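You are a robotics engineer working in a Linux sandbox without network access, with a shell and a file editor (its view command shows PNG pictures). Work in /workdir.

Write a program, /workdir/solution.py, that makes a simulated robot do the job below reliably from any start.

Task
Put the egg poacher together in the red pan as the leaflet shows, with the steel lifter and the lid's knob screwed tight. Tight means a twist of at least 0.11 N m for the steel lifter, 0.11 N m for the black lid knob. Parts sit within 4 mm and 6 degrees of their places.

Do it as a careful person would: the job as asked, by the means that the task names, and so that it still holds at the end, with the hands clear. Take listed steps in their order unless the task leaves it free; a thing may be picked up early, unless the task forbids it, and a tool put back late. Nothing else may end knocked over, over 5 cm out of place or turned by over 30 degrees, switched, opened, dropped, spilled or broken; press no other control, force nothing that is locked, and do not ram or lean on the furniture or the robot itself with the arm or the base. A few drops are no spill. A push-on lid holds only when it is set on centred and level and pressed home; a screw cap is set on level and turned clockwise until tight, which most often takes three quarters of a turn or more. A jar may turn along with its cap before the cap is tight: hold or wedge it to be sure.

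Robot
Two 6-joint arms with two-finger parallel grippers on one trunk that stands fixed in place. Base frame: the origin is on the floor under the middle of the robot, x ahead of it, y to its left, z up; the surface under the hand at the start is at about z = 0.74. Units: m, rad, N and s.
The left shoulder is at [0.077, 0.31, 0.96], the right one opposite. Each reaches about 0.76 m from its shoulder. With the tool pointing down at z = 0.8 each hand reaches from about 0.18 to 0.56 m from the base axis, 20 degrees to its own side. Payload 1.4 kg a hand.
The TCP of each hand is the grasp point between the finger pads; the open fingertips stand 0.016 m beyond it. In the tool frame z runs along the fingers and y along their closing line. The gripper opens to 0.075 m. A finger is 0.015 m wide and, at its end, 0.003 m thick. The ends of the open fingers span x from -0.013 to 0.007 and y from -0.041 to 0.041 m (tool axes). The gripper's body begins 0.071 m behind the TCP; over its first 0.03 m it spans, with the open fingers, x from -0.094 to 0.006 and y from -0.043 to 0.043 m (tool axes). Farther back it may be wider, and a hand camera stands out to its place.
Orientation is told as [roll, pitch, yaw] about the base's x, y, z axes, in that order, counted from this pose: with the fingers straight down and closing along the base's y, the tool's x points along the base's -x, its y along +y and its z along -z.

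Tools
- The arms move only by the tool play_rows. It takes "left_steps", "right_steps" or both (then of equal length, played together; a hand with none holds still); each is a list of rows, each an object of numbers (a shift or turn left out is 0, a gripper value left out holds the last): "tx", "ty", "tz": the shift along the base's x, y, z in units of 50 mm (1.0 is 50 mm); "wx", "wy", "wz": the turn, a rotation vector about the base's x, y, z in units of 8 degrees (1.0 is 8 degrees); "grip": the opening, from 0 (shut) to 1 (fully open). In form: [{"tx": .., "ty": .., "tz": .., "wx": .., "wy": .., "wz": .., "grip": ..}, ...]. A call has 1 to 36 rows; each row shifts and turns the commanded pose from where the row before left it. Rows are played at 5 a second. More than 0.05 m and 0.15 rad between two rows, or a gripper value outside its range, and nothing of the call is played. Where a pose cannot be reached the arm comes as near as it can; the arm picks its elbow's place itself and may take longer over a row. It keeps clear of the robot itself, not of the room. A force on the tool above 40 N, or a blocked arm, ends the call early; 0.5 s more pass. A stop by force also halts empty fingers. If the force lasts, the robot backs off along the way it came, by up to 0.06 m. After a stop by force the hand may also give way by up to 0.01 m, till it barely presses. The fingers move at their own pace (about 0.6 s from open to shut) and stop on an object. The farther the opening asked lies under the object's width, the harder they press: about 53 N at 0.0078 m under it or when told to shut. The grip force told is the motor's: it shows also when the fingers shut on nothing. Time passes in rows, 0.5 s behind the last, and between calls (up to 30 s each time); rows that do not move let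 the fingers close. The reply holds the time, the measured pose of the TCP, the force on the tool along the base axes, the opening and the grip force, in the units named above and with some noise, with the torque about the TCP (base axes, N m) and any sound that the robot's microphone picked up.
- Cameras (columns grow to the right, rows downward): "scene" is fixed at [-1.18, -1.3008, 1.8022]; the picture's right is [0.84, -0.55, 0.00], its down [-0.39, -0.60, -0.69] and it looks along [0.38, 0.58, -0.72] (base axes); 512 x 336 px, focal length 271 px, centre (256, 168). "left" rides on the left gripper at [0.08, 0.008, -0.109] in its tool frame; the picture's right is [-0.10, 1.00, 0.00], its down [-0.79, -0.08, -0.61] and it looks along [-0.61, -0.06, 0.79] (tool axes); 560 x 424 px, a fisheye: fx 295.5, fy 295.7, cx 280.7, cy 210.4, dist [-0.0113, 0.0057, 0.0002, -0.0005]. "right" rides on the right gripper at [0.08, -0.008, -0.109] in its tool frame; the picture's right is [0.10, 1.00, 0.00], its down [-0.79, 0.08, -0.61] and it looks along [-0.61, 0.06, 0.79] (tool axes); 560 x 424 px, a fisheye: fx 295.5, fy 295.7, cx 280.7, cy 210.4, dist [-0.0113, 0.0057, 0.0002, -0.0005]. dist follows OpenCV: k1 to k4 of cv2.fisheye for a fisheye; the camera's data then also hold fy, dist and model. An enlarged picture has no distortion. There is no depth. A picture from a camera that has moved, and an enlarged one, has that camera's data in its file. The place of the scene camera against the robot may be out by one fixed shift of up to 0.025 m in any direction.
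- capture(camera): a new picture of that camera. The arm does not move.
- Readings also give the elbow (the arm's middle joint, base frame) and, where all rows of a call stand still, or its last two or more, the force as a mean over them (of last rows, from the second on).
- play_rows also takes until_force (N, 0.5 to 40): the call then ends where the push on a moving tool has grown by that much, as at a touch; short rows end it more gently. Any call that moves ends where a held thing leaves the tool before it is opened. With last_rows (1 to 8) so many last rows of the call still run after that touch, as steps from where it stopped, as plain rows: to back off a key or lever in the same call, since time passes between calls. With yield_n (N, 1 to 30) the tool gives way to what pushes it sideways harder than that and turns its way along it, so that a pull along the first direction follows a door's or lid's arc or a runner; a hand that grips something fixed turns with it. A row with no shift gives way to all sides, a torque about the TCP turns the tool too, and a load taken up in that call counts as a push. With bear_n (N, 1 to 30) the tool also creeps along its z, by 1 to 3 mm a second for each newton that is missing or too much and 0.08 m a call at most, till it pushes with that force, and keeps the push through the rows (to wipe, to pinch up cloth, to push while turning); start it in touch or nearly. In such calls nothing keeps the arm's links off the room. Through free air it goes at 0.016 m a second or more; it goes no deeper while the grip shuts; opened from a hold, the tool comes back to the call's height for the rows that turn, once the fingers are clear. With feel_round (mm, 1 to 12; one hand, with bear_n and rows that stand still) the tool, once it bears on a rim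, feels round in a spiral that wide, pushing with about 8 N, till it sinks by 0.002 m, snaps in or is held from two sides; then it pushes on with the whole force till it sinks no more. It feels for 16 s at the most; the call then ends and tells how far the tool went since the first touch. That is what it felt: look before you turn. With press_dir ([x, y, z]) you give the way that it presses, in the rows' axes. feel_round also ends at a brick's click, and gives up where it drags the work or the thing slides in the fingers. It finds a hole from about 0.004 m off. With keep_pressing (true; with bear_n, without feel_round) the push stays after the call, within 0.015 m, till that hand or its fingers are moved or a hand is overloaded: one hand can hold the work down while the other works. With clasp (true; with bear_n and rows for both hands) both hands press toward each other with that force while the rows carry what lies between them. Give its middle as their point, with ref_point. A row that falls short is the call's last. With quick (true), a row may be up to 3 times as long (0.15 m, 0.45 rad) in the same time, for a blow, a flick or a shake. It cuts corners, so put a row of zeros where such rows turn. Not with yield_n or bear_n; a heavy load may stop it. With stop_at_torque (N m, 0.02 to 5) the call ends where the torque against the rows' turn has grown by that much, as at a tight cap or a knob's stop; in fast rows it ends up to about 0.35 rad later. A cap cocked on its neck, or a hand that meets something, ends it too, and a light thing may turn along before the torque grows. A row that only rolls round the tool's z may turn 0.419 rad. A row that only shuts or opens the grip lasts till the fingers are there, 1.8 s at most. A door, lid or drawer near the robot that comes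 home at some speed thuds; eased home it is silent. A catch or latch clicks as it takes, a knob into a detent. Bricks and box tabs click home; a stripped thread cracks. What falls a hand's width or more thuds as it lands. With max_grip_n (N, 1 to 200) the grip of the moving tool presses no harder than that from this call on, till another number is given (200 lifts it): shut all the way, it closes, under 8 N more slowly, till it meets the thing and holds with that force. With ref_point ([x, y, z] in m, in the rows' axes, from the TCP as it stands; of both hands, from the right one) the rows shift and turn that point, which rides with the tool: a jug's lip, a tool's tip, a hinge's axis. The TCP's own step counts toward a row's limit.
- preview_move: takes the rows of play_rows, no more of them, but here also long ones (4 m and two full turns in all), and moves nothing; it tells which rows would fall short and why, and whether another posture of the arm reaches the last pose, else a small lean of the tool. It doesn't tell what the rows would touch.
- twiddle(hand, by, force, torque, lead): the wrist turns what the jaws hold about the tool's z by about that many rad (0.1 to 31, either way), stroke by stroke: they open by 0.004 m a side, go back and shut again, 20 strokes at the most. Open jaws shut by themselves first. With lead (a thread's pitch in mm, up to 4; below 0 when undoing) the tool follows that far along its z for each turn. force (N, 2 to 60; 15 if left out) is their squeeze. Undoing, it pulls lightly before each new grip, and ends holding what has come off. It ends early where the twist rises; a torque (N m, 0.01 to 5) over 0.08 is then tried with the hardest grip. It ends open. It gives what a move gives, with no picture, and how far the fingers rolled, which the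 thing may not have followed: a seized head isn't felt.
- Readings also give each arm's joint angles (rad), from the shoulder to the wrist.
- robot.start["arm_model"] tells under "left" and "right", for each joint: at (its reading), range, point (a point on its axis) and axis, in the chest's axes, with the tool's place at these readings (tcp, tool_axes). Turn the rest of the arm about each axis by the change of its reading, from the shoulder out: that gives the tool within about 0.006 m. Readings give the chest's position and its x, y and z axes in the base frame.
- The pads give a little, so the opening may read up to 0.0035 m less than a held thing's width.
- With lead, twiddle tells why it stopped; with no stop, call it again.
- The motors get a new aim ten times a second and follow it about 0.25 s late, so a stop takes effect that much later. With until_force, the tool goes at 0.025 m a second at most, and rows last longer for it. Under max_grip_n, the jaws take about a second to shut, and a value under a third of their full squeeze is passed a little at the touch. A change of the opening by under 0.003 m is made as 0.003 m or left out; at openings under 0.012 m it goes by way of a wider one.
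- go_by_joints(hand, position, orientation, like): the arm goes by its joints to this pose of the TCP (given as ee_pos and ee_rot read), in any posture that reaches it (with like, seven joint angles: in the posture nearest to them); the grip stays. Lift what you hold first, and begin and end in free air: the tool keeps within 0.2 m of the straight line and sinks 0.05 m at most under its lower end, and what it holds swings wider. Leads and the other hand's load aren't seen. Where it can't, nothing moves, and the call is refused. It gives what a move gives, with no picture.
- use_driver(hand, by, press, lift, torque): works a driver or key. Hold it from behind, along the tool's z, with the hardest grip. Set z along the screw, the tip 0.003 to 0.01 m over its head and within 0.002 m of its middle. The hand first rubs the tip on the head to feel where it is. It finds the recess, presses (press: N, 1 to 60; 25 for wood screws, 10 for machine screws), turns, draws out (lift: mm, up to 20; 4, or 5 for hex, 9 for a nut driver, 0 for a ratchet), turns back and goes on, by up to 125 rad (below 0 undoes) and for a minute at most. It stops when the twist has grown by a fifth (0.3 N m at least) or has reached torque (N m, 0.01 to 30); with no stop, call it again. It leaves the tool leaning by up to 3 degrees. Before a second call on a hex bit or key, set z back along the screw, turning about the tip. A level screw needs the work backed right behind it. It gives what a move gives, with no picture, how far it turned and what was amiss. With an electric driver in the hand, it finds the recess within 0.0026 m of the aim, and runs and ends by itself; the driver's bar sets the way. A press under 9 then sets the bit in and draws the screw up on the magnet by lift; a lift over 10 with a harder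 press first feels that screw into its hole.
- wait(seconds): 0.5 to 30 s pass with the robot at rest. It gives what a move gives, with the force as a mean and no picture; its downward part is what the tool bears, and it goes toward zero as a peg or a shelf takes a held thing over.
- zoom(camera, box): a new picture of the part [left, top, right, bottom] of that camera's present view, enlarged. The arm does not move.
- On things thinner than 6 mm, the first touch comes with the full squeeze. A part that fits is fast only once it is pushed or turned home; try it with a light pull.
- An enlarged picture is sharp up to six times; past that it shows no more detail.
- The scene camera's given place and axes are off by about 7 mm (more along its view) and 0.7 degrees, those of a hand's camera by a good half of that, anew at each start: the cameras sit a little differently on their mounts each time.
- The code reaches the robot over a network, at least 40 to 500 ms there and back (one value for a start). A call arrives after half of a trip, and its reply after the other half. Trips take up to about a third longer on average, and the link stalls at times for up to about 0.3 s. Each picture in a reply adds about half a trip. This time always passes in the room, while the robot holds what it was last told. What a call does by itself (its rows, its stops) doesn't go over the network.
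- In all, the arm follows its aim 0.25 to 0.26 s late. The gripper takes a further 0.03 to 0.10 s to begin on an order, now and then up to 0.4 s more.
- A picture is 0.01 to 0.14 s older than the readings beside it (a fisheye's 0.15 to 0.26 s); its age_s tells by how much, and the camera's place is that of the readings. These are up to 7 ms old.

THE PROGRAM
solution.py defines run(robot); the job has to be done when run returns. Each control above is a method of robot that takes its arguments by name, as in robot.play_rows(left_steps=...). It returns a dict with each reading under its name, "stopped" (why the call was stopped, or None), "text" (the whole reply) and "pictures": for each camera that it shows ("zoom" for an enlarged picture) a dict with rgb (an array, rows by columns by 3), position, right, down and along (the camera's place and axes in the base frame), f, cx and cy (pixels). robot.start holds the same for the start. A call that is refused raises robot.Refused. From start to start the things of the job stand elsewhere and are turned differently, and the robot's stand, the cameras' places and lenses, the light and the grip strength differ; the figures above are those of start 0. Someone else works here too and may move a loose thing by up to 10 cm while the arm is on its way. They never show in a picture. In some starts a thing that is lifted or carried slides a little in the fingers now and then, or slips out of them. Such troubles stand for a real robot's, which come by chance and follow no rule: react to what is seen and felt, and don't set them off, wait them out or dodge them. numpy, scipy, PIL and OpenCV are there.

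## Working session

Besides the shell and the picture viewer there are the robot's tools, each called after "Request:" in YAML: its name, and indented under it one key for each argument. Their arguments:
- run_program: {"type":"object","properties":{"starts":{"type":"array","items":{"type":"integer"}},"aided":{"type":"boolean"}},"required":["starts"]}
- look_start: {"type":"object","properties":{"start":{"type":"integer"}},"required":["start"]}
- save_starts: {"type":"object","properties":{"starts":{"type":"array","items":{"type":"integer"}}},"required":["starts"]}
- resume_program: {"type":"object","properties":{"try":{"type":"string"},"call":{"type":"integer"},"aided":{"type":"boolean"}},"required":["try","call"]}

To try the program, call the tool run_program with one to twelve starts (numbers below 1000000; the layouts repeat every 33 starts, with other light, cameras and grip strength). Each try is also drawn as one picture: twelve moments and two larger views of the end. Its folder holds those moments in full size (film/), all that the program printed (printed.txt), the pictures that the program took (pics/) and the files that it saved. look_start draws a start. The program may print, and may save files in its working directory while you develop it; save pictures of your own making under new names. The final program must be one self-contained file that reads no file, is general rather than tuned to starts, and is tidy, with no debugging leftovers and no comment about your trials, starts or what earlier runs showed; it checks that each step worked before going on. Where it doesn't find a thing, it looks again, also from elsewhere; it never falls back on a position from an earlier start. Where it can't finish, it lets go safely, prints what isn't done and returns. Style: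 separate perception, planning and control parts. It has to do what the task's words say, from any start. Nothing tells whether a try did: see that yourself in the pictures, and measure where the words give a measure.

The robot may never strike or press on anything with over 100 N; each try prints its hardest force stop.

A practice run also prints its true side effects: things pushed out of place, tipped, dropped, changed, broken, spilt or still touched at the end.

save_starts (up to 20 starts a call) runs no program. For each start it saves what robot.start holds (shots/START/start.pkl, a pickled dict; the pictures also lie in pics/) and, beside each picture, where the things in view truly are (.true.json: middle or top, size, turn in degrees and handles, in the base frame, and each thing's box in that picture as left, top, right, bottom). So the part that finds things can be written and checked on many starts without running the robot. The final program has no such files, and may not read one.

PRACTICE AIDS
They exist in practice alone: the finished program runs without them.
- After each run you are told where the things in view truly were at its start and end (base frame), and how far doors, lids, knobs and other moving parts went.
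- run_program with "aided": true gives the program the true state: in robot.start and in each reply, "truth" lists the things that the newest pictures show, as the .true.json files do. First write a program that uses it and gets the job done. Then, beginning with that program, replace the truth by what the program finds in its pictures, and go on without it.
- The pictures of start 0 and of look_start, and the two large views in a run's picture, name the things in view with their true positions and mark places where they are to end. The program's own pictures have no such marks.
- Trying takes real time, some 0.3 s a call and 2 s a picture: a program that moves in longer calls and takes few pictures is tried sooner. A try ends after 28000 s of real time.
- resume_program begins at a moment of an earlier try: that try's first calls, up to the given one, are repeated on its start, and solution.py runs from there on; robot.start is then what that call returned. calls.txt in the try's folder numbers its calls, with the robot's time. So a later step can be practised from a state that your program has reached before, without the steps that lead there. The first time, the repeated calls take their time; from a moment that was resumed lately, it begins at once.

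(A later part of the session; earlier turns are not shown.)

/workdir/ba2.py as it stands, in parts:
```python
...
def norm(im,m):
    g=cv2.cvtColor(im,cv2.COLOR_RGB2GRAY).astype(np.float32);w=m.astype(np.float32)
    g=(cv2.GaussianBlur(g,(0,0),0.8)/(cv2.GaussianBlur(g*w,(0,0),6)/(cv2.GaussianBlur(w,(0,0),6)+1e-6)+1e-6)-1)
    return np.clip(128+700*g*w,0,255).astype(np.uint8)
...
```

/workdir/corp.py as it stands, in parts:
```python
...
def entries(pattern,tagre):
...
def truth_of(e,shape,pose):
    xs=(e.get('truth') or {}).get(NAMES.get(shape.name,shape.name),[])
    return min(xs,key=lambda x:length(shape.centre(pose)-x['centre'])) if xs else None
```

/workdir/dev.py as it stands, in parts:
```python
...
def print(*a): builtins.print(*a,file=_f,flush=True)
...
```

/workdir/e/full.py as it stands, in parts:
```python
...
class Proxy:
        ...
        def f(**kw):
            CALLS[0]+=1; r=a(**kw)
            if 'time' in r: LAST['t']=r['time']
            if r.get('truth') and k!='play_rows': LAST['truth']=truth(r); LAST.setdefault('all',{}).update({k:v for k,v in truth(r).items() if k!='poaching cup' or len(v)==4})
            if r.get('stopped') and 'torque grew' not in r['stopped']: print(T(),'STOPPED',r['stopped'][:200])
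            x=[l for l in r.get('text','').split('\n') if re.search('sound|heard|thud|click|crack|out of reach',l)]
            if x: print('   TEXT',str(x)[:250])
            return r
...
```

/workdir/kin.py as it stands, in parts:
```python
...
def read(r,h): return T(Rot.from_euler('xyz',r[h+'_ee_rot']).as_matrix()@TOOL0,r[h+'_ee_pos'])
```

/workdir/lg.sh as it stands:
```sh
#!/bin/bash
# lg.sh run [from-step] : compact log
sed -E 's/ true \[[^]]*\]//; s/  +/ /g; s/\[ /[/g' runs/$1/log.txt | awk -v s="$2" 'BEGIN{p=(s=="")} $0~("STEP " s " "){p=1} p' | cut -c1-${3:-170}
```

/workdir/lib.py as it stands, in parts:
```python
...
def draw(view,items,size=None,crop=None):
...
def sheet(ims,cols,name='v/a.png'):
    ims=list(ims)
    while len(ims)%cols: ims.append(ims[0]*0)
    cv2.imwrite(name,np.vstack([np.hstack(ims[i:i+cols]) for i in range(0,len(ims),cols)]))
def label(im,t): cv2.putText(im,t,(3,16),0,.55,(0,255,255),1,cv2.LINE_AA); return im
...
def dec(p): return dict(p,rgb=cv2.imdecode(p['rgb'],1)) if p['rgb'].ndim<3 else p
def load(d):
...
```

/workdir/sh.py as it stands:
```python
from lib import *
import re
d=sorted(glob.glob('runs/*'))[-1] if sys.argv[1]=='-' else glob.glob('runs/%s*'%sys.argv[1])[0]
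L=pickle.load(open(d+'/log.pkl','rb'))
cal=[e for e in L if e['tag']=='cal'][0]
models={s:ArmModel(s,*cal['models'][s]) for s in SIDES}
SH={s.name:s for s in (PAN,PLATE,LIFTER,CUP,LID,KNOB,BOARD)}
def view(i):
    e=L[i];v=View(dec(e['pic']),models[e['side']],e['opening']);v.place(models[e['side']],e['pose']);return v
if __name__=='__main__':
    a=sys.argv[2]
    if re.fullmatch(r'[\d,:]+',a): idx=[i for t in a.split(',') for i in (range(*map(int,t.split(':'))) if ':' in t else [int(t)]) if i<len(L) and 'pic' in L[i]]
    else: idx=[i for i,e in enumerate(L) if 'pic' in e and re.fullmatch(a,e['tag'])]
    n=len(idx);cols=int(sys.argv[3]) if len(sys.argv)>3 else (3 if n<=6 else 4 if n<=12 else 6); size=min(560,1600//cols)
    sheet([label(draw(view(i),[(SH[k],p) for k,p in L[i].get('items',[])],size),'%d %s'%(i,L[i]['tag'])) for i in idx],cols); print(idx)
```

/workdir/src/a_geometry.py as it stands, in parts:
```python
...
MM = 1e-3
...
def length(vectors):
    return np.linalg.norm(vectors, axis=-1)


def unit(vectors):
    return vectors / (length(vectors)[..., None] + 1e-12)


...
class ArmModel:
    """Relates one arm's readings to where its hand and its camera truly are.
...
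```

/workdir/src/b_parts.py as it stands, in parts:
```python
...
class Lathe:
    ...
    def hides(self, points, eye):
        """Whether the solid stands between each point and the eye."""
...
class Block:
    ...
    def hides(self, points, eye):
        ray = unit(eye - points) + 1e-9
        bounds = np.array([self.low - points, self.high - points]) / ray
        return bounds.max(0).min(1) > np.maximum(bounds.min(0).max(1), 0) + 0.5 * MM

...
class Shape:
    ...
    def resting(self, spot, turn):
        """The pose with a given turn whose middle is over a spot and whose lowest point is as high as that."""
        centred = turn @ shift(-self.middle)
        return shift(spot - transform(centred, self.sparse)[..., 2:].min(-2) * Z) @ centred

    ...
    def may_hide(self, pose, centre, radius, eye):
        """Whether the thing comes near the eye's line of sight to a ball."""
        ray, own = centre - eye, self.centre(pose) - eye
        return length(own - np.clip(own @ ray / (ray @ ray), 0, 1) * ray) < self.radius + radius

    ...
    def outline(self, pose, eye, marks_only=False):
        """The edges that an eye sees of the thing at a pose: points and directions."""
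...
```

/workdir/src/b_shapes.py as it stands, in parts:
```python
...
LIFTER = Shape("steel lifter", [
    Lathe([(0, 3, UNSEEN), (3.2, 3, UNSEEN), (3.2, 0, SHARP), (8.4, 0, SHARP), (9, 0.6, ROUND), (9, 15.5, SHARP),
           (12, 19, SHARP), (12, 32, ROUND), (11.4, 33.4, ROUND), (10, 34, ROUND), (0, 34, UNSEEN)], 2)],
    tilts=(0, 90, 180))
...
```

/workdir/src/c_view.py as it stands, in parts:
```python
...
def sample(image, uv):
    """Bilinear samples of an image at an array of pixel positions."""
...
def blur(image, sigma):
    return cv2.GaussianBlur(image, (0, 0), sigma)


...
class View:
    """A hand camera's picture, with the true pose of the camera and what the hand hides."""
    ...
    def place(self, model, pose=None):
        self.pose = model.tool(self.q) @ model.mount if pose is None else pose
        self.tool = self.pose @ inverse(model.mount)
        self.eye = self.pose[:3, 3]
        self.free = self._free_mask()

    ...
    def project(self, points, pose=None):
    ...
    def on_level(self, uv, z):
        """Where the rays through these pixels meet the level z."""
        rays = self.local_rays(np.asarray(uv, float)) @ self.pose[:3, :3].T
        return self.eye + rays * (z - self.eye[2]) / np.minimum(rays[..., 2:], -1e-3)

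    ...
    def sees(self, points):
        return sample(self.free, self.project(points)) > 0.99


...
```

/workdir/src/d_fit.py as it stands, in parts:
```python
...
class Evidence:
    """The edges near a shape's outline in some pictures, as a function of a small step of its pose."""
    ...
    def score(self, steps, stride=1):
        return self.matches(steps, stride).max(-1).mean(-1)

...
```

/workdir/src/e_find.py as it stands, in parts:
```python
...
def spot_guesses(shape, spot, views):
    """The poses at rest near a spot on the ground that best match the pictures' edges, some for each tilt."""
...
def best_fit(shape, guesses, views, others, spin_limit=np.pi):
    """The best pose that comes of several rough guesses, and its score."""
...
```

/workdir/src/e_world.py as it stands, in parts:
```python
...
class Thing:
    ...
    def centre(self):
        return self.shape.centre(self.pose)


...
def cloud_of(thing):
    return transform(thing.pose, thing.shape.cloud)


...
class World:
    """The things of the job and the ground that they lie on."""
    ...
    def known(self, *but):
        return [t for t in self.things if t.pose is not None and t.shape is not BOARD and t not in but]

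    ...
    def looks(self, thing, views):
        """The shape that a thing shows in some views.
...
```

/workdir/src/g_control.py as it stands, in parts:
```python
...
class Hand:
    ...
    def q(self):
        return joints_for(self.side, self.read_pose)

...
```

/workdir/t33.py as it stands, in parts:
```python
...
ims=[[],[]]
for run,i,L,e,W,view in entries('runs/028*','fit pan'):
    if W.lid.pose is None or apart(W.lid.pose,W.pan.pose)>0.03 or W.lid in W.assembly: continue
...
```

```bash
cd /workdir; ls runs | tail -12; for r in 032_start15 032_start19 032_start30; do echo == $r; ./lg.sh $r | grep -B7 -A22 'fingers missed' | grep -v refit | cut -c1-150; done; python3 sh.py 032_start16 '46,103,133,48,76,107' 3
```

```text
030_start14
030_start6
030_start8
031_start6
032_start15
032_start16
032_start17
032_start18
032_start19
032_start21
032_start28
032_start30
== 032_start15
 MISFIT glass lid [0.3 0.8 -0. -0.2 0.3 0. ]
[622 1098s] STEP 11 set the knob on its stud m0 cpu 136 mem 526
[622 1098s] PICK lid knob [0.378, -0.109, 0.766] y-0 t0 cost 1.0
 #140 fit lid knob s0.75 moved [-0. -0. -0. 0. 0. 0.] y-0.0 t0.4 y-120 t0 err [10.8 -2.7 0.2]
 #141 refind lid knob s0.75 [0.376, -0.112, 0.767] y-0 t0 y-120 t0 err [10.8 -2.7 0.2]
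 #142 fit lid knob s0.76 moved [-0.3 -0.1 0.6 -0.3 0. 0. ] y-0.0 t0.1 y-120 t0 err [10.5 -2.8 0.8]
 approached [-0.1 0.4 -0.5 -0.2 -0.2 0. ] F [0. -0.6 0.3]
Mishap: the fingers missed the lid knob.
[639 1131s] STEP 12 set the knob on its stud m1 cpu 139 mem 526
 search lid knob s0.91 [0.394, -0.184, 0.766] y-0 t1 0 cpu 147
[685 1220s] PICK lid knob [0.394, -0.184, 0.766] y-0 t1 cost 2.1
 #167 fit lid knob s0.77 moved [0. -0.1 -0.1 -0. -0. -0. ] y-0.0 t0.3 y-117 t0 err [9.8 -2. 1.1]
 #168 refind lid knob s0.77 [0.392, -0.185, 0.768] y-0 t0 y-117 t0 err [9.8 -2. 1.1]
 #169 fit lid knob s0.74 moved [0.1 -0.1 0.1 -0.3 -0. 0. ] y-0.0 t0.1 y-117 t0 err [9.9 -2. 1.2]
 approached [0.6 -1.2 3. -0.1 -0. -0.3] F [-0.2 0.1 0.8]
 #170 held lid knob s0.78 moved [-0.5 0.1 1.7 0.4 -0.1 -0. ] y-0.0 t0.4 y-117 t1 err [11.5 -1.9 2. ]
 picked left grip0 pitch 35 w 0.0378 F [0.6 -0.2 0.3] q [-0.98 0.97 1.13 0.48 -0.02 -0.08]
 placing goal [0.547, 0.089, 0.834] tilt 0 q [-0.41 0.67 1.45 0.46 -0.04 -0.08]
 #172 held lid knob s0.76 moved [0.7 -0.4 0. 0. 0.1 0. ] y33.1 t0.3 y-84 t0 err [12.7 0.2 0.6]
 #173 fit glass lid s0.73 moved [2. 1.8 0.2 0.2 0.2 -0. ] y0.3 t0.3 y-57 t0 err [12.7 -0. 0.1]
 approached [-0.1 0.1 0.2 -0.1 -0.1 -0. ] F [-0.2 0.5 0.2]
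 down -0.0 [0.3 -0.7 0.6 -0.1 -0.3 -0.3] F [0.4 -1.6 -0.1]
 #174 fit glass lid s0.78 moved [0.1 -0.2 -0.1 0. -0.1 0. ] y0.3 t0.1 y-57 t0 err [11.7 -0.1 -0.1]
 #175 fit lid knob s0.77 moved [0.1 -0.2 0.2 0.1 0.1 0. ] y32.7 t0.2 y-84 t0 err [11.9 -0.2 0.5]
 MISFIT lid knob [0.1 -0.1 0.3 0.1 0.1 -0. ]
[752 1314s] STEP 13 screw the knob tight m0 cpu 152 mem 526
 #177 fit glass lid s0.77 moved [-0.1 0.1 -0. 0. 0. -0. ] y0.3 t0.0 y-57 t0 err [11.5 -0. -0.1]
 #178 fit lid knob s0.76 moved [0. 0.1 0.6 0.1 0. -0. ] y0.3 t0.1 y-84 t0 err [11.7 0.1 0.8]
== 032_start19
[463 800s] PICK cup [0.414, -0.044, 0.773] y-23 t0 cost 5.2
 watch glass lid 0.69
 watch lid knob 0.8
 #92 fit cup s0.78 moved [0. -0. 0. -0. -0. -0.] y-22.8 t1.0 y-23 t0 err [-5.4 2. 0.7]
 #93 refind cup s0.78 [0.413, -0.045, 0.774] y-23 t1 y-23 t0 err [-5.4 2. 0.7]
 #94 fit cup s0.77 moved [-0.2 1. -0.9 0.4 0.8 0.2] y-22.6 t0.1 y-23 t0 err [-5.3 2.8 -0.1]
 approached [-0.3 -0.2 -0.1 0.1 0.1 -0.1] F [-0.4 0.4 1. ]
Mishap: the fingers missed the cup.
[480 832s] STEP 7 put a cup in m1 cpu 113 mem 529
 search cup s0.92 [0.351, -0.046, 0.773] y-19 t0 0 cpu 123
[526 914s] PICK cup [0.415, 0.331, 0.772] y83 t1 cost 5.3
 #119 fit cup s0.78 moved [0. 0. 0. -0. -0. -0.] y83.9 t0.3 y83 t0 err [-5.5 3.9 0.3]
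 #120 refind cup s0.78 [0.417, 0.33, 0.773] y84 t0 y83 t0 err [-5.5 3.9 0.3]
 #121 fit cup s0.74 moved [0.4 -0.1 -1. 0. -0.2 0. ] y83.9 t0.5 y83 t0 err [-5.1 3.7 -0.7]
 approached [-0.2 0.4 -0.7 0. -0. 0.1] F [-0.6 -0.1 0.1]
 #122 held cup s0.69 moved [-0.8 0.6 0.5 -0.2 0. -0.2] y83.6 t0.4 y82 t1 err [-5.9 4.4 0.2]
 picked left grip0 pitch -5 w 0.0151 F [-0.1 0.6 0.1] q [-0.01 0.45 1.92 0.74 -0.06 1.67]
 placing goal [0.443, 0.108, 0.755] tilt 0 q [-0.38 0.81 1.42 0.92 0.12 -1.18]
 watch lid knob 0.82
 #124 held cup s0.67 moved [-1.3 -0.3 0.2 0.1 0. -0.4] y-135.3 t0.2 y-136 t0 err [-6.5 2.6 0.1]
 #125 fit cup plate s0.71 moved [-0.4 -1.5 -0. 0.1 -0.2 -0.2] y-0.1 t0.2 y-90 t0 err [-6.9 2.3 0.7]
 approached [-0.4 0.4 -0.7 0. -0.1 -0. ] F [-0.1 0.5 -0.7]
 down -0.3 [-0.3 0.1 0.2 0. 0.1 -0. ] F [0.8 -1.4 0.2]
 #126 fit cup plate s0.72 moved [0.1 1.2 0.3 -0.2 -0.3 0.1] y-0.1 t0.4 y-90 t0 err [-6.9 3.6 1. ]
== 032_start30
[597 934s] STEP 8 put a cup in m0 cpu 124 mem 522
[597 934s] PICK cup [0.488, -0.007, 0.773] y90 t1 cost 9.5
 watch glass lid 0.69
 #110 fit cup s0.77 moved [-0. -0. -0. -0. 0. -0.] y89.9 t0.7 y90 t0 err [0.3 -7.4 0.2]
 #111 refind cup s0.77 [0.487, -0.009, 0.773] y90 t1 y90 t0 err [0.3 -7.4 0.2]
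 #112 fit cup s0.74 moved [0.9 0.3 -0.1 0.1 -0.2 -0.2] y89.7 t0.6 y90 t0 err [1.1 -7.1 0.2]
 approached [-0. 0.2 -0.5 0.1 0.2 0.2] F [0.1 0.1 -0.3]
Mishap: the fingers missed the cup.
[630 982s] STEP 9 put a cup in m1 cpu 130 mem 522
 search cup s0.85 [0.435, -0.009, 0.774] y89 t1 0 cpu 151
[676 1061s] PICK cup [0.435, -0.009, 0.774] y89 t1 cost 5.0
 watch glass lid 0.7
 #137 fit cup s0.76 moved [-0. 0.1 0.1 0.1 0. -1.1] y88.1 t0.6 y89 t0 err [0.9 -4.9 -0.3]
 #138 refind cup s0.74 [0.435, -0.01, 0.773] y88 t1 y89 t0 err [0.9 -4.9 -0.3]
 #139 fit cup s0.73 moved [0.2 0.1 1.9 0. 0. -0.1] y87.9 t0.6 y89 t0 err [1.1 -4.8 1.5]
 approached [-0.2 -0. 0.5 -0. 0. 0.1] F [0.4 0.3 0.3]
 #140 held cup s0.66 moved [0.4 0.2 -1.6 -0.2 -0.2 0.1] y87.7 t0.7 y88 t1 err [1.8 -4.4 0.5]
 picked left grip0 pitch 5 w 0.015 F [-0.7 0.2 0.4] q [-0.68 0.95 1.02 1.14 0.09 0.88]
 placing goal [0.503, 0.219, 0.755] tilt 0 q [-0.17 0.82 1.37 0.91 0.05 0.56]
 watch pan 0.64
 #142 held cup s0.73 moved [-0.1 -0.5 0.3 0.1 0.1 -0.2] y134.5 t0.3 y135 t0 err [4.7 -3.9 0.5]
 #143 fit cup plate s0.74 moved [0.4 3.1 0.6 -0. -0.3 0.1] y-0.2 t0.3 y-90 t0 err [4.6 -3.3 1.2]
 approached [-0. -0.3 0.6 -0.1 -0.2 0.1] F [-1.6 -0.4 0. ]
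 down -0.6 [0. -0. -0.1 -0.1 0.2 -0.1] F [0.9 0.6 -0.1]
 #144 fit cup plate s0.76 moved [0.1 -0.2 0.4 -0.1 -0.4 -0.2] y-0.4 t0.4 y-90 t0 err [4.6 -3.5 1.6]
 #145 fit cup s0.68 moved [0.3 -0.5 -0.4 -0. -0.3 -0.4] y134.4 t0.3 y135 t0 err [5.5 -4.2 0.1]
[46, 103, 133, 48, 76, 107]
```

View /workdir/v/a.png

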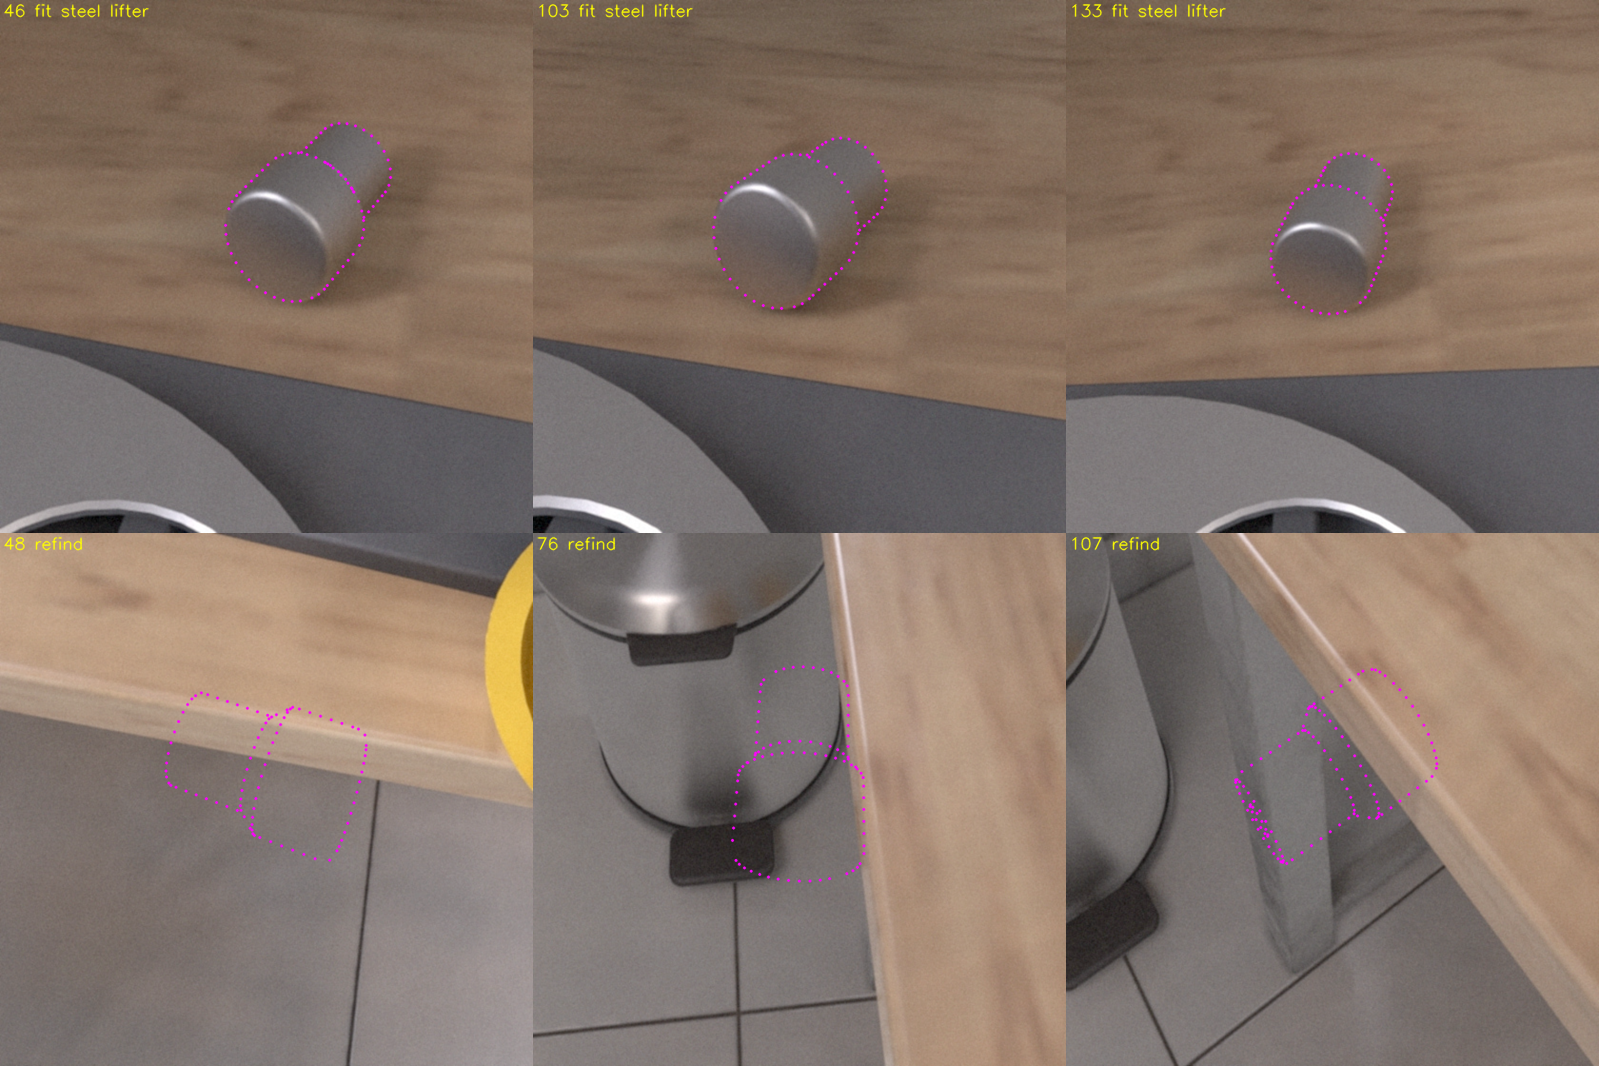

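```bash
cd /workdir; cat corp.py; cat t32.py; ls runs; du -sh runs; df -h . | tail -1
```

```text
from lib import *
def entries(pattern,tagre):
    import re
    for d in sorted(glob.glob(pattern)):
        try: L=pickle.load(open(d+'/log.pkl','rb'))
        except Exception: continue
        cal=[e for e in L if e['tag']=='cal']
        if not cal or not any(e['tag']=='state' for e in L): continue
        models={s:ArmModel(s,*cal[0]['models'][s]) for s in SIDES}
        def view(e):
            v=View(dec(e['pic']),models[e['side']],e['opening']);v.place(models[e['side']],e['pose']);return v
        for i,e in enumerate(L):
            if re.fullmatch(tagre,e['tag']):
                st=[x['state']['step'] for x in L[:i] if x['tag']=='state']
                W=world_at(L,st[-1] if st else 0)
                for t,p in zip(W.things,e['world']): t.pose=p
                W.boards[0].pose,W.boards[1].pose=e['world'][2:4]
                yield d[5:],i,L,e,W,view
NAMES={'pan':'red poacher pan','cup':'poaching cup','lid knob':'black lid knob'}
def truth_of(e,shape,pose):
    xs=(e.get('truth') or {}).get(NAMES.get(shape.name,shape.name),[])
    return min(xs,key=lambda x:length(shape.centre(pose)-x['centre'])) if xs else None
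from corp import *
S={}; t0=time.time(); n=0
for run,i,L,e,W,view in entries(sys.argv[1],'fit .*'):
    if 'spread' not in e: continue
    t=W.things[e['thing']]; v=view(e); sp=HELD if e['spread'][0]<0.002 else AT_REST; n+=1
    if n%2 and t.shape is not PAN: continue
    fits=[]; f=W.fit; W.fit=lambda *a:(fits.append(f(*a)),fits[-1])[1]
    p,s=W.measure(t,v,sp); old=e['items'][0][1]
    S.setdefault((t.shape.name,sp is HELD),[]).append(s)
    d=difference(p,old)/U6
    if s<0.48 or length(d[:2])>2 or abs(d[2])>4 or length(d[3:])>4: print(run[4:],i,t.shape.name,'H'*(sp is HELD),'s%.2f exp%.2f'%(s,fits[0][1]),'vs old',d.round(1),flush=True)
for k,s in S.items(): print(k,len(s),np.percentile(s,[0,10,50]))
print(time.time()-t0)
003_start0
004_start0
005_start14
006_start0
006_start1
006_start2
007_start0
008_start0
009_start0
010_start0
011_start0
012_start0
013_start0
014_start0
015_start0
016_start0
017_start0
018_start0
019_start0
020_start0
021_start0
022_start0
022_start1
022_start10
022_start2
022_start3
022_start4
022_start5
022_start6
022_start7
022_start8
022_start9
023_start0
024_start0
025_start0
026_start0
026_start1
027_start0
027_start1
027_start2
027_start3
028_start1
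028_start10
028_start11
028_start12
028_start2
028_start3
028_start4
028_start5
028_start6
028_start7
028_start8
028_start9
029_start30
030_start13
030_start14
030_start6
030_start8
031_start6
032_start15
032_start16
032_start17
032_start18
032_start19
032_start21
032_start28
032_start30
3.1G	runs
/dev/vda        252G  4.6G   77G   6% /
```

```bash
cd /workdir; export OMP_NUM_THREADS=1 OPENBLAS_NUM_THREADS=1; cat > t37.py <<'EOF'
from corp import *
# corpus of true and false fits
part=int(sys.argv[1]); out=[]; rnd=np.random.default_rng(part); t0=time.time()
def add(kind,run,i,e,L,W,t,pose,v):
    cal=[x for x in L if x['tag']=='cal'][0]['models'][e['side']]
    out.append(dict(kind=kind,run=run,i=i,pic=e['pic'],side=e['side'],opening=e['opening'],cam=e['pose'],cal=cal,thing=W.things.index(t),pose=pose,
       world=[x.pose for x in W.things],asm={W.things.index(k):p for k,p in W.assembly.items()},held='spread' in e and e['spread'][0]<0.002))
def search(W,t,v):
    sh=t.shape; g=[t.pose]+([] if sh.large else spot_guesses(sh,np.r_[t.centre[:2],cloud_of(t)[:,2].min()-5*MM],[v]))
    return best_fit(sh,g,[v],W.known(t))
runs=sorted(glob.glob('runs/028*')+glob.glob('runs/03[0-2]*'))[part::2]
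for d in runs:
  for run,i,L,e,W,view in entries(d,'fit .*|refind'):
    if 'thing' not in e or e['items'][0][1] is None: continue
    t=W.things[e['thing']]; pose=e['items'][0][1]; x=truth_of(e,t.shape,pose)
    if x is None: continue
    err=length(t.shape.centre(pose)-x['centre'])
    if e['tag']!='refind' and err<0.027:
        if t.shape is LIFTER or rnd.random()<0.3: add('true',run,i,e,L,W,t,pose,None)
        if rnd.random()<0.16:
            v=view(e); o=rnd.choice([W.lifter,W.lifter,W.knob,W.cups[0]])
            if o.shape is t.shape or o in W.assembly: continue
            spot=v.on_level(v.centre+rnd.uniform(-130,130,2),0.755); spot[2]=0.745
            if o.pose is not None and any(length((spot-q.centre)[:2])<0.09 for q in W.things if q.shape is o.shape and q.pose is not None): continue
            if rnd.random()<0.5 and t not in W.assembly: t.pose=None
            o.pose=o.shape.resting(spot,np.eye(4)); p,s=search(W,o,v)
            if p is not None: add('synth',run,i,e,L,W,o,p,v)
    elif err>0.04:
        v=view(e); t.pose=pose; p,s=search(W,t,v)
        if p is not None: add('false',run,i,e,L,W,t,p,v)
pickle.dump(out,open('/tmp/corp%d.pkl'%part,'wb')); import collections
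print(collections.Counter((o['kind'],o['thing']) for o in out),time.time()-t0)
EOF
python3 t37.py 0 & python3 t37.py 1; wait
```

```text
Traceback (most recent call last):
  File "/workdir/t37.py", line 13, in <module>
    for run,i,L,e,W,view in entries(d,'fit .*|refind'):
                            ~~~~~~~^^^^^^^^^^^^^^^^^^^
  File "/workdir/corp.py", line 15, in entries
    W=world_at(L,st[-1] if st else 0)
  File "/workdir/lib.py", line 59, in world_at
    S=[e['state'] for e in L if e['tag']=='state' and e['state']['step']==step][0]; W=World()
      ~~~~~~~~~~~~~~~~~~~~~~~~~~~~~~~~~~~~~~~~~~~~~~~~~~~~~~~~~~~~~~~~~~~~~~~~~^^^
IndexError: list index out of range
Traceback (most recent call last):
  File "/workdir/t37.py", line 13, in <module>
    for run,i,L,e,W,view in entries(d,'fit .*|refind'):
                            ~~~~~~~^^^^^^^^^^^^^^^^^^^
  File "/workdir/corp.py", line 15, in entries
    W=world_at(L,st[-1] if st else 0)
  File "/workdir/lib.py", line 59, in world_at
    S=[e['state'] for e in L if e['tag']=='state' and e['state']['step']==step][0]; W=World()
      ~~~~~~~~~~~~~~~~~~~~~~~~~~~~~~~~~~~~~~~~~~~~~~~~~~~~~~~~~~~~~~~~~~~~~~~~~^^^
IndexError: list index out of range
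```

```bash
cd /workdir; export OMP_NUM_THREADS=1 OPENBLAS_NUM_THREADS=1; sed -i "s/W=world_at(L,st\[-1\] if st else 0)/W=world_at(L,st[-1] if st else [x['state']['step'] for x in L if x['tag']=='state'][0])/" corp.py; python3 t37.py 0 & python3 t37.py 1; wait
```

```text
Counter({('true', 11): 230, ('true', 4): 63, ('true', 5): 29, ('true', 10): 29, ('true', 7): 25, ('true', 9): 24, ('true', 6): 24, ('true', 0): 23, ('true', 8): 23, ('synth', 10): 17, ('synth', 6): 8, ('synth', 11): 7, ('false', 7): 3, ('false', 11): 2}) 57.43960213661194
Counter({('true', 11): 212, ('true', 4): 57, ('false', 11): 50, ('true', 5): 34, ('true', 10): 25, ('true', 0): 23, ('true', 9): 18, ('true', 6): 17, ('true', 8): 13, ('synth', 10): 11, ('true', 7): 11, ('synth', 6): 6, ('synth', 11): 4, ('false', 10): 1, ('false', 6): 1}) 75.6073534488678
```

```bash
cd /workdir; export OMP_NUM_THREADS=1 OPENBLAS_NUM_THREADS=1; python3 - <<'EOF'
s=open('t37.py').read()
s=s.replace("rnd.random()<0.16","rnd.random()<0.45").replace("if o.shape is t.shape or o in W.assembly: continue","if o.shape is t.shape: continue").replace("            o.pose=o.shape.resting","            W.assembly.pop(o,None); o.pose=o.shape.resting").replace("<0.09 for q","<0.06 for q")
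open('t37.py','w').write(s)
EOF
python3 t37.py 0 & python3 t37.py 1; wait
cat > t38.py <<'EOF'
from lib import *
C=pickle.load(open('/tmp/corp0.pkl','rb'))+pickle.load(open('/tmp/corp1.pkl','rb'))
S=[]
for c in C:
    m=ArmModel(c['side'],*c['cal']); v=View(dec(c['pic']),m,c['opening']); v.place(m,c['cam'])
    W=World()
    for t,p in zip(W.things,c['world']): t.pose=p
    W.assembly={W.things[k]:p for k,p in c['asm'].items()}; t=W.things[c['thing']]; t.pose=c['pose']
    sh=W.looks(t,[v]); pts,tan=sh.outline(t.pose,v.eye); seen=v.sees(pts)
    for o in W.known(t):
        if o.shape.may_hide(o.pose,t.centre,sh.radius,v.eye): seen&=~o.shape.hides(o.pose,pts,v.eye)
    ev=Evidence(sh,t.pose,[v],1.5*MM,W.known(t)); old=ev.score(np.zeros(6))*ev.count/(ev.count+10)
    pts,tan=pts[seen],tan[seen]
    if len(pts)<8: continue
    # patches: along x across, in steps of about a pixel
    pixel=np.median(length(pts-v.eye))/v.f; step=max(0.12*MM,0.7*pixel); across=unit(np.cross(tan,pts-v.eye))
    uv=v.project(pts); normal=(v.project(pts+step*across)-uv); along=normal[:,::-1]*[-1,1]
    a=np.arange(-10,11); b=np.arange(-16,17)
    P=sample(blur(v.rgb,0.7),uv[:,None,None]+a[:,None,None]*along[:,None,None]+b[:,None]*normal[:,None,None])
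    S.append(dict(kind=c['kind'],name=t.shape.name,run=c['run'],i=c['i'],old=old,P=P.astype(np.float16),step=step,held=c['held'],zoom=v.lens is None))
pickle.dump(S,open('/tmp/patches.pkl','wb')); print(len(S))
EOF
python3 t38.py; ls -la /tmp/patches.pkl
```

```text
Counter({('true', 11): 230, ('synth', 11): 91, ('true', 4): 79, ('synth', 10): 50, ('synth', 6): 46, ('true', 5): 44, ('true', 10): 35, ('true', 7): 28, ('true', 0): 21, ('true', 6): 19, ('true', 9): 18, ('true', 8): 16, ('false', 7): 3, ('false', 11): 2}) 271.3956837654114
Counter({('true', 11): 212, ('true', 4): 57, ('synth', 11): 51, ('false', 11): 50, ('synth', 6): 49, ('synth', 10): 35, ('true', 5): 34, ('true', 6): 27, ('true', 10): 25, ('true', 9): 21, ('true', 0): 19, ('true', 8): 17, ('true', 7): 15, ('false', 10): 1, ('false', 6): 1}) 274.13214921951294
1291
-rw-r--r-- 1 agent agent 520546985 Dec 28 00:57 /tmp/patches.pkl
```

```bash
cd /workdir; export OMP_NUM_THREADS=1 OPENBLAS_NUM_THREADS=1; cat > t39.py <<'EOF'
import pickle,numpy as np,itertools,sys
from scipy import ndimage as ni
S=pickle.load(open('/tmp/patches.pkl','rb'))
def report(tag,f):
    sc=np.array([f(s) for s in S]); o=tag
    for names in (['steel lifter'],['lid knob','cup'],['pan','cup plate','glass lid']):
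        T=sc[[s['name'] in names and s['kind']=='true' for s in S]]; F=sc[[s['name'] in names and s['kind']!='true' for s in S]]
        o+=' | T %s'%np.percentile(T,[0,2,10,50]).round(2)
        if len(F): o+=' F %s'%np.percentile(F,[50,90,98,100]).round(2)
    print(o,flush=True); return sc
def shrink(s,x): n=len(s['P']); return x*n/(n+10)
def tensor(s,sig,L,w,eps,chroma=1):
    P=np.log(s['P'].astype(np.float32)+20); m=P.mean(-1,keepdims=True); P=m+chroma*(P-m)
    P=ni.gaussian_filter(P,(0,sig,sig,0))[:,10-L-1:10+L+2,16-w-1:16+w+2]
    gx=(P[:,1:-1,2:]-P[:,1:-1,:-2])*sig; gy=(P[:,2:,1:-1]-P[:,:-2,1:-1])*sig
    z=((gx+1j*gy)**2).mean((1,2,3)); e=(gx**2+gy**2).mean((1,2,3))
    c=z.real/(e+eps**2)
    return c
if __name__=='__main__':
    report('old',lambda s:s['old'])
    for sig,eps,ch in itertools.product((1.2,2.2),(0.01,0.025),(1,3)):
        report('tensor %s %s %s'%(sig,eps,ch),lambda s:shrink(s,tensor(s,sig,5,1,eps,ch).mean()))
EOF
python3 t39.py
```

```text
old | T [0.42 0.46 0.58 0.72] F [0.28 0.47 0.57 0.73] | T [0.6  0.66 0.7  0.78] F [0.31 0.54 0.6  0.67] | T [0.27 0.33 0.53 0.72]
tensor 1.2 0.01 1 | T [0.51 0.59 0.65 0.73] F [0.28 0.47 0.6  0.72] | T [0.64 0.76 0.79 0.84] F [0.32 0.56 0.64 0.69] | T [0.49 0.57 0.68 0.81]
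tensor 1.2 0.01 3 | T [0.49 0.61 0.66 0.74] F [0.28 0.47 0.6  0.72] | T [0.64 0.76 0.78 0.85] F [0.31 0.56 0.65 0.68] | T [0.52 0.59 0.69 0.83]
tensor 1.2 0.025 1 | T [0.42 0.49 0.58 0.69] F [0.24 0.44 0.58 0.71] | T [0.63 0.74 0.76 0.81] F [0.3  0.54 0.62 0.65] | T [0.45 0.5  0.61 0.77]
tensor 1.2 0.025 3 | T [0.45 0.56 0.61 0.71] F [0.26 0.45 0.6  0.71] | T [0.63 0.75 0.77 0.83] F [0.3  0.54 0.63 0.66] | T [0.49 0.55 0.66 0.8 ]
tensor 2.2 0.01 1 | T [0.5  0.57 0.63 0.71] F [0.3  0.48 0.62 0.72] | T [0.63 0.76 0.79 0.85] F [0.32 0.56 0.66 0.7 ] | T [0.55 0.61 0.67 0.81]
tensor 2.2 0.01 3 | T [0.51 0.6  0.65 0.72] F [0.29 0.47 0.61 0.72] | T [0.63 0.76 0.79 0.85] F [0.31 0.57 0.66 0.7 ] | T [0.58 0.62 0.7  0.83]
tensor 2.2 0.025 1 | T [0.48 0.53 0.6  0.68] F [0.27 0.46 0.59 0.71] | T [0.62 0.75 0.77 0.83] F [0.31 0.56 0.64 0.67] | T [0.49 0.58 0.63 0.78]
tensor 2.2 0.025 3 | T [0.49 0.58 0.62 0.7 ] F [0.28 0.47 0.6  0.71] | T [0.63 0.75 0.78 0.84] F [0.31 0.56 0.64 0.67] | T [0.55 0.61 0.68 0.81]
```

```bash
cd /workdir; export OMP_NUM_THREADS=1 OPENBLAS_NUM_THREADS=1; cat > t40.py <<'EOF'
from t39 import *
import lib
from lib import draw,label,sheet,ArmModel,View,dec,World
sc=report('x',lambda s:shrink(s,tensor(s,1.6,5,1,0.01,2).mean()))
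nat=[k for k,s in enumerate(S) if s['kind']=='false']; print('natural false',np.sort(sc[nat])[-8:].round(2),np.sort([S[k]['old'] for k in nat])[-8:].round(2))
C={(c['run'],c['i'],c['kind']):c for c in pickle.load(open('/tmp/corp0.pkl','rb'))+pickle.load(open('/tmp/corp1.pkl','rb'))}
F=sorted([k for k,s in enumerate(S) if s['kind']!='true'],key=lambda k:-sc[k])[:36:2]; T=sorted([k for k,s in enumerate(S) if s['kind']=='true'],key=lambda k:sc[k])[:6]
ims=[]
for k in F+T:
    s=S[k]; c=C[s['run'],s['i'],s['kind']]; m=ArmModel(c['side'],*c['cal']); v=View(dec(c['pic']),m,c['opening']); v.place(m,c['cam'])
    ims.append(label(draw(v,[(World().things[c['thing']].shape,c['pose'])],266),'%s %.2f old %.2f'%(s['kind'],sc[k],s['old'])))
sheet(ims,6)
EOF
python3 t40.py
```

```text
x | T [0.52 0.61 0.66 0.73] F [0.28 0.48 0.61 0.72] | T [0.63 0.76 0.79 0.85] F [0.32 0.56 0.65 0.7 ] | T [0.55 0.58 0.69 0.83]
natural false [0.37 0.38 0.39 0.4  0.41 0.45 0.48 0.53] [0.32 0.32 0.32 0.33 0.33 0.34 0.34 0.52]
```

View /workdir/v/a.png

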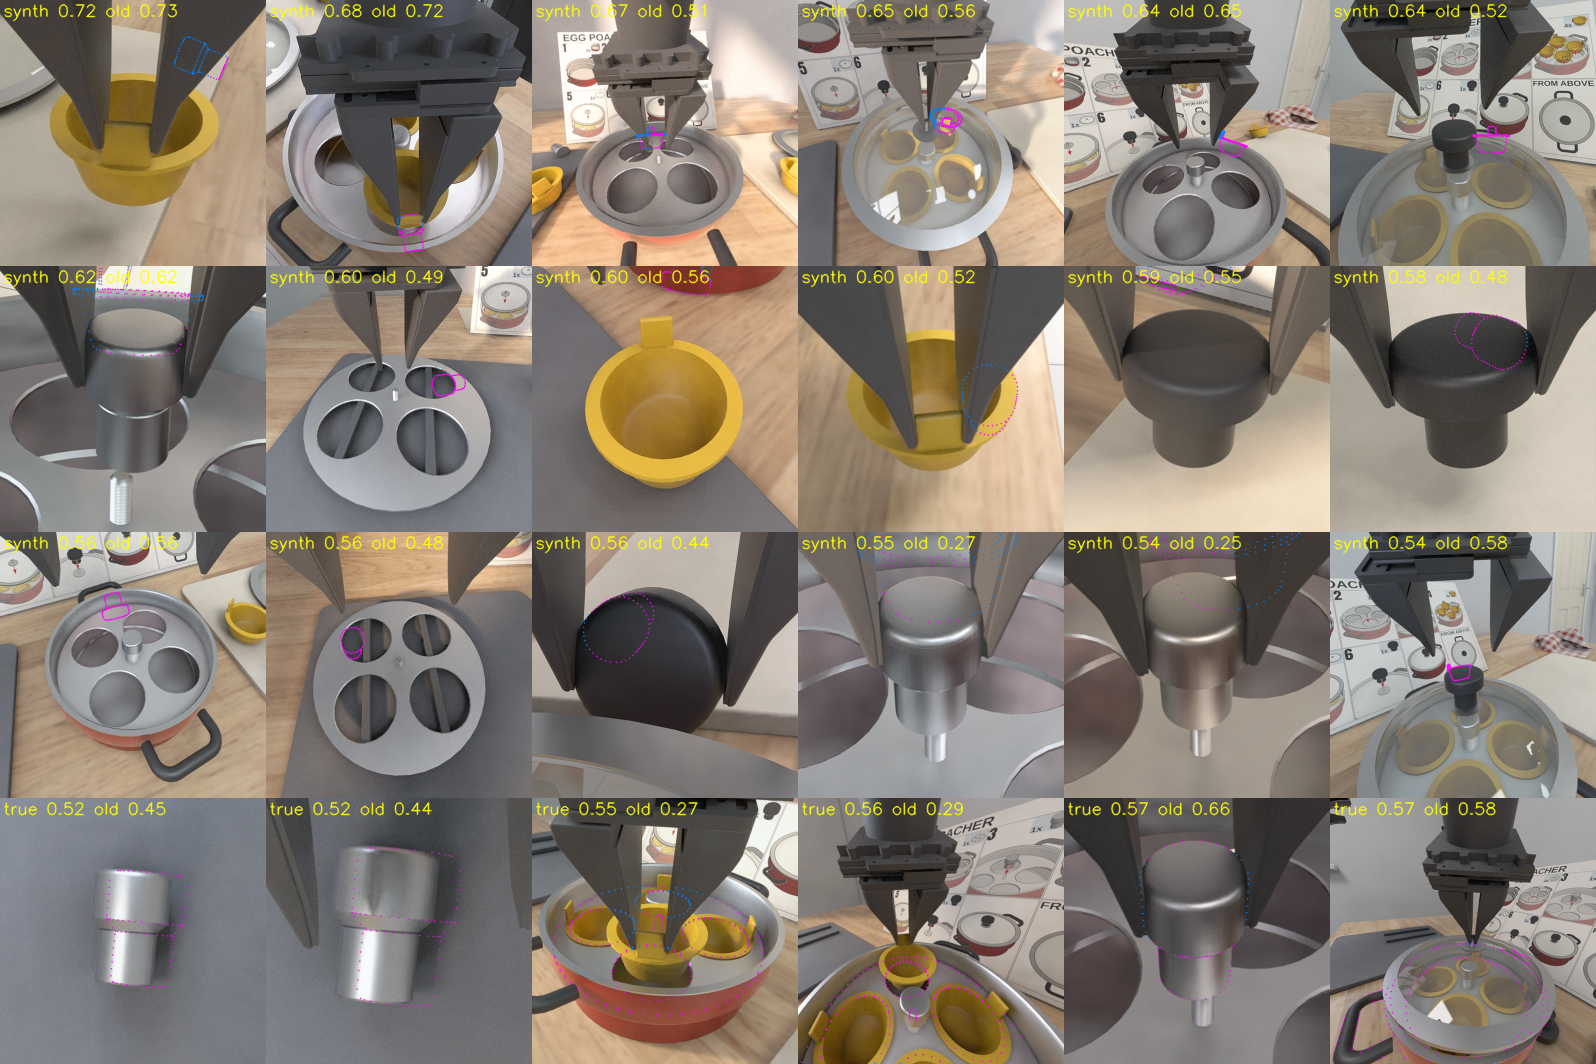

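```bash
cd /workdir; export OMP_NUM_THREADS=1 OPENBLAS_NUM_THREADS=1; cat > t41.py <<'EOF'
from t39 import *
import t39
sc=np.array([shrink(s,tensor(s,1.6,5,1,0.01,2).mean()) for s in S])
print([(s['run'],s['i'],round(x,2),round(s['old'],2)) for x,s in sorted(zip(sc,S),key=lambda e:e[0]) if s['kind']=='true' and s['name']=='steel lifter'][:10])
keep=[s for s,x in zip(S,sc) if (s['kind']=='true' and x>0.53 and (s['old']<0.66 or s['i']%5==0)) or s['kind']=='false' and s['old']<0.5 or s['kind']=='synth' and len(s['P'])>75 and s['step']<0.3e-3]
S[:]=keep; print(len(S),sum(s['kind']=='synth' for s in S))
def peakscore(s,sig,L,k,eps,slack,chroma=1):
    P=s['P'].astype(np.float32); m=P.mean(-1,keepdims=True); B=np.linalg.norm(P[:,10],axis=-1); P=m+chroma*(P-m)
    if sig: P=ni.gaussian_filter(P,(0,sig,sig,0))
    col=P[:,[10-L,10,10+L]]; mean=col.mean(1)
    st=np.linalg.norm(mean[:,2:]-mean[:,:-2],axis=-1)-k*np.linalg.norm(col[:,2]-col[:,0],axis=-1)[:,1:-1]
    b,h,a=st[:,:-2],st[:,1:-1],st[:,2:]; c=np.maximum(h,0)/(B[:,2:-2]+60); w=c**2/(c**2+eps**2)*(h>b)*(h>=a)
    pl=(np.arange(-14,15)+0.5*(a-b)/np.maximum(2*h-b-a,1e-6))*s['step']; 
    idx=np.argsort(-w,1)[:,:4]; w=np.take_along_axis(w,idx,1); pl=np.take_along_axis(pl,idx,1)
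    return shrink(s,(w*np.exp(-0.5*(pl/np.hypot(1.3*s['step'],slack*1e-3))**2)).max(1).mean())
if __name__=='__main__':
  report('old',lambda s:s['old'])
  report('tensor',lambda s:shrink(s,tensor(s,1.6,5,1,0.01,2).mean()))
  report('tensor 1.2',lambda s:shrink(s,tensor(s,1.2,7,1,0.008,2).mean()))
  report('avg',lambda s:s['old']/2+shrink(s,tensor(s,1.6,5,1,0.01,2).mean())/2)
  for a in [(0,2,.4,.025,.15),(0,2,.4,.012,.15),(1,2,.4,.012,.15),(1,4,.4,.012,.15),(1,4,.6,.008,.15),(1,4,.6,.008,.15,2),(1.5,6,.5,.008,.15,2),(1.5,6,.5,.008,.25,2),(1.5,6,.8,.006,.25,2),(1.5,3,1.2,.006,.25,2)]:
    report(str(a),lambda s:peakscore(s,*a))
EOF
python3 t41.py
```

```text
[('030_start13', 37, np.float32(0.52), np.float32(0.45)), ('030_start13', 39, np.float32(0.52), np.float32(0.44)), ('031_start6', 112, np.float32(0.57), np.float32(0.66)), ('032_start16', 133, np.float32(0.58), np.float32(0.42)), ('030_start14', 41, np.float32(0.59), np.float32(0.6)), ('032_start16', 285, np.float32(0.59), np.float32(0.44)), ('031_start6', 123, np.float32(0.59), np.float32(0.64)), ('032_start17', 37, np.float32(0.6), np.float32(0.61)), ('032_start16', 313, np.float32(0.6), np.float32(0.44)), ('032_start19', 58, np.float32(0.61), np.float32(0.73))]
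418 13
old | T [0.42 0.44 0.52 0.64] F [0.24 0.32 0.34 0.34] | T [0.6  0.6  0.66 0.78] F [0.27 0.53 0.55 0.55] | T [0.27 0.3  0.39 0.63]
tensor | T [0.58 0.6  0.64 0.71] F [0.27 0.37 0.4  0.48] | T [0.63 0.78 0.79 0.85] F [0.38 0.54 0.58 0.59] | T [0.55 0.57 0.65 0.77]
tensor 1.2 | T [0.56 0.6  0.64 0.72] F [0.26 0.36 0.4  0.44] | T [0.64 0.77 0.79 0.84] F [0.38 0.52 0.57 0.58] | T [0.53 0.56 0.63 0.76]
avg | T [0.5  0.54 0.59 0.68] F [0.26 0.34 0.35 0.39] | T [0.62 0.7  0.75 0.8 ] F [0.32 0.5  0.56 0.57] | T [0.41 0.46 0.55 0.69]
(0, 2, 0.4, 0.025, 0.15) | T [0.41 0.46 0.53 0.66] F [0.23 0.31 0.33 0.33] | T [0.6  0.61 0.67 0.78] F [0.28 0.52 0.54 0.55] | T [0.26 0.29 0.39 0.62]
(0, 2, 0.4, 0.012, 0.15) | T [0.55 0.56 0.62 0.73] F [0.34 0.4  0.41 0.45] | T [0.62 0.67 0.72 0.82] F [0.37 0.56 0.59 0.59] | T [0.3  0.33 0.43 0.66]
(1, 2, 0.4, 0.012, 0.15) | T [0.48 0.53 0.58 0.69] F [0.29 0.37 0.38 0.38] | T [0.62 0.64 0.7  0.8 ] F [0.34 0.53 0.57 0.58] | T [0.24 0.31 0.41 0.64]
(1, 4, 0.4, 0.012, 0.15) | T [0.46 0.5  0.55 0.67] F [0.24 0.32 0.34 0.34] | T [0.6  0.62 0.7  0.79] F [0.3  0.51 0.55 0.56] | T [0.25 0.3  0.4  0.6 ]
(1, 4, 0.6, 0.008, 0.15) | T [0.45 0.5  0.55 0.67] F [0.24 0.32 0.34 0.34] | T [0.6  0.63 0.7  0.78] F [0.31 0.52 0.56 0.57] | T [0.25 0.29 0.38 0.57]
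(1, 4, 0.6, 0.008, 0.15, 2) | T [0.44 0.52 0.57 0.68] F [0.23 0.3  0.33 0.34] | T [0.6  0.65 0.71 0.78] F [0.3  0.52 0.56 0.56] | T [0.24 0.28 0.37 0.58]
(1.5, 6, 0.5, 0.008, 0.15, 2) | T [0.41 0.44 0.5  0.62] F [0.19 0.26 0.32 0.33] | T [0.58 0.63 0.65 0.75] F [0.27 0.48 0.54 0.55] | T [0.2  0.25 0.32 0.49]
(1.5, 6, 0.5, 0.008, 0.25, 2) | T [0.45 0.48 0.54 0.65] F [0.22 0.29 0.33 0.34] | T [0.61 0.69 0.7  0.79] F [0.3  0.49 0.55 0.56] | T [0.22 0.26 0.33 0.5 ]
(1.5, 6, 0.8, 0.006, 0.25, 2) | T [0.38 0.42 0.46 0.6 ] F [0.17 0.26 0.32 0.34] | T [0.53 0.56 0.6  0.74] F [0.27 0.46 0.52 0.54] | T [0.2  0.21 0.26 0.44]
(1.5, 3, 1.2, 0.006, 0.25, 2) | T [0.43 0.46 0.51 0.64] F [0.2  0.28 0.33 0.33] | T [0.6  0.65 0.68 0.78] F [0.29 0.49 0.54 0.56] | T [0.21 0.23 0.31 0.5 ]
```

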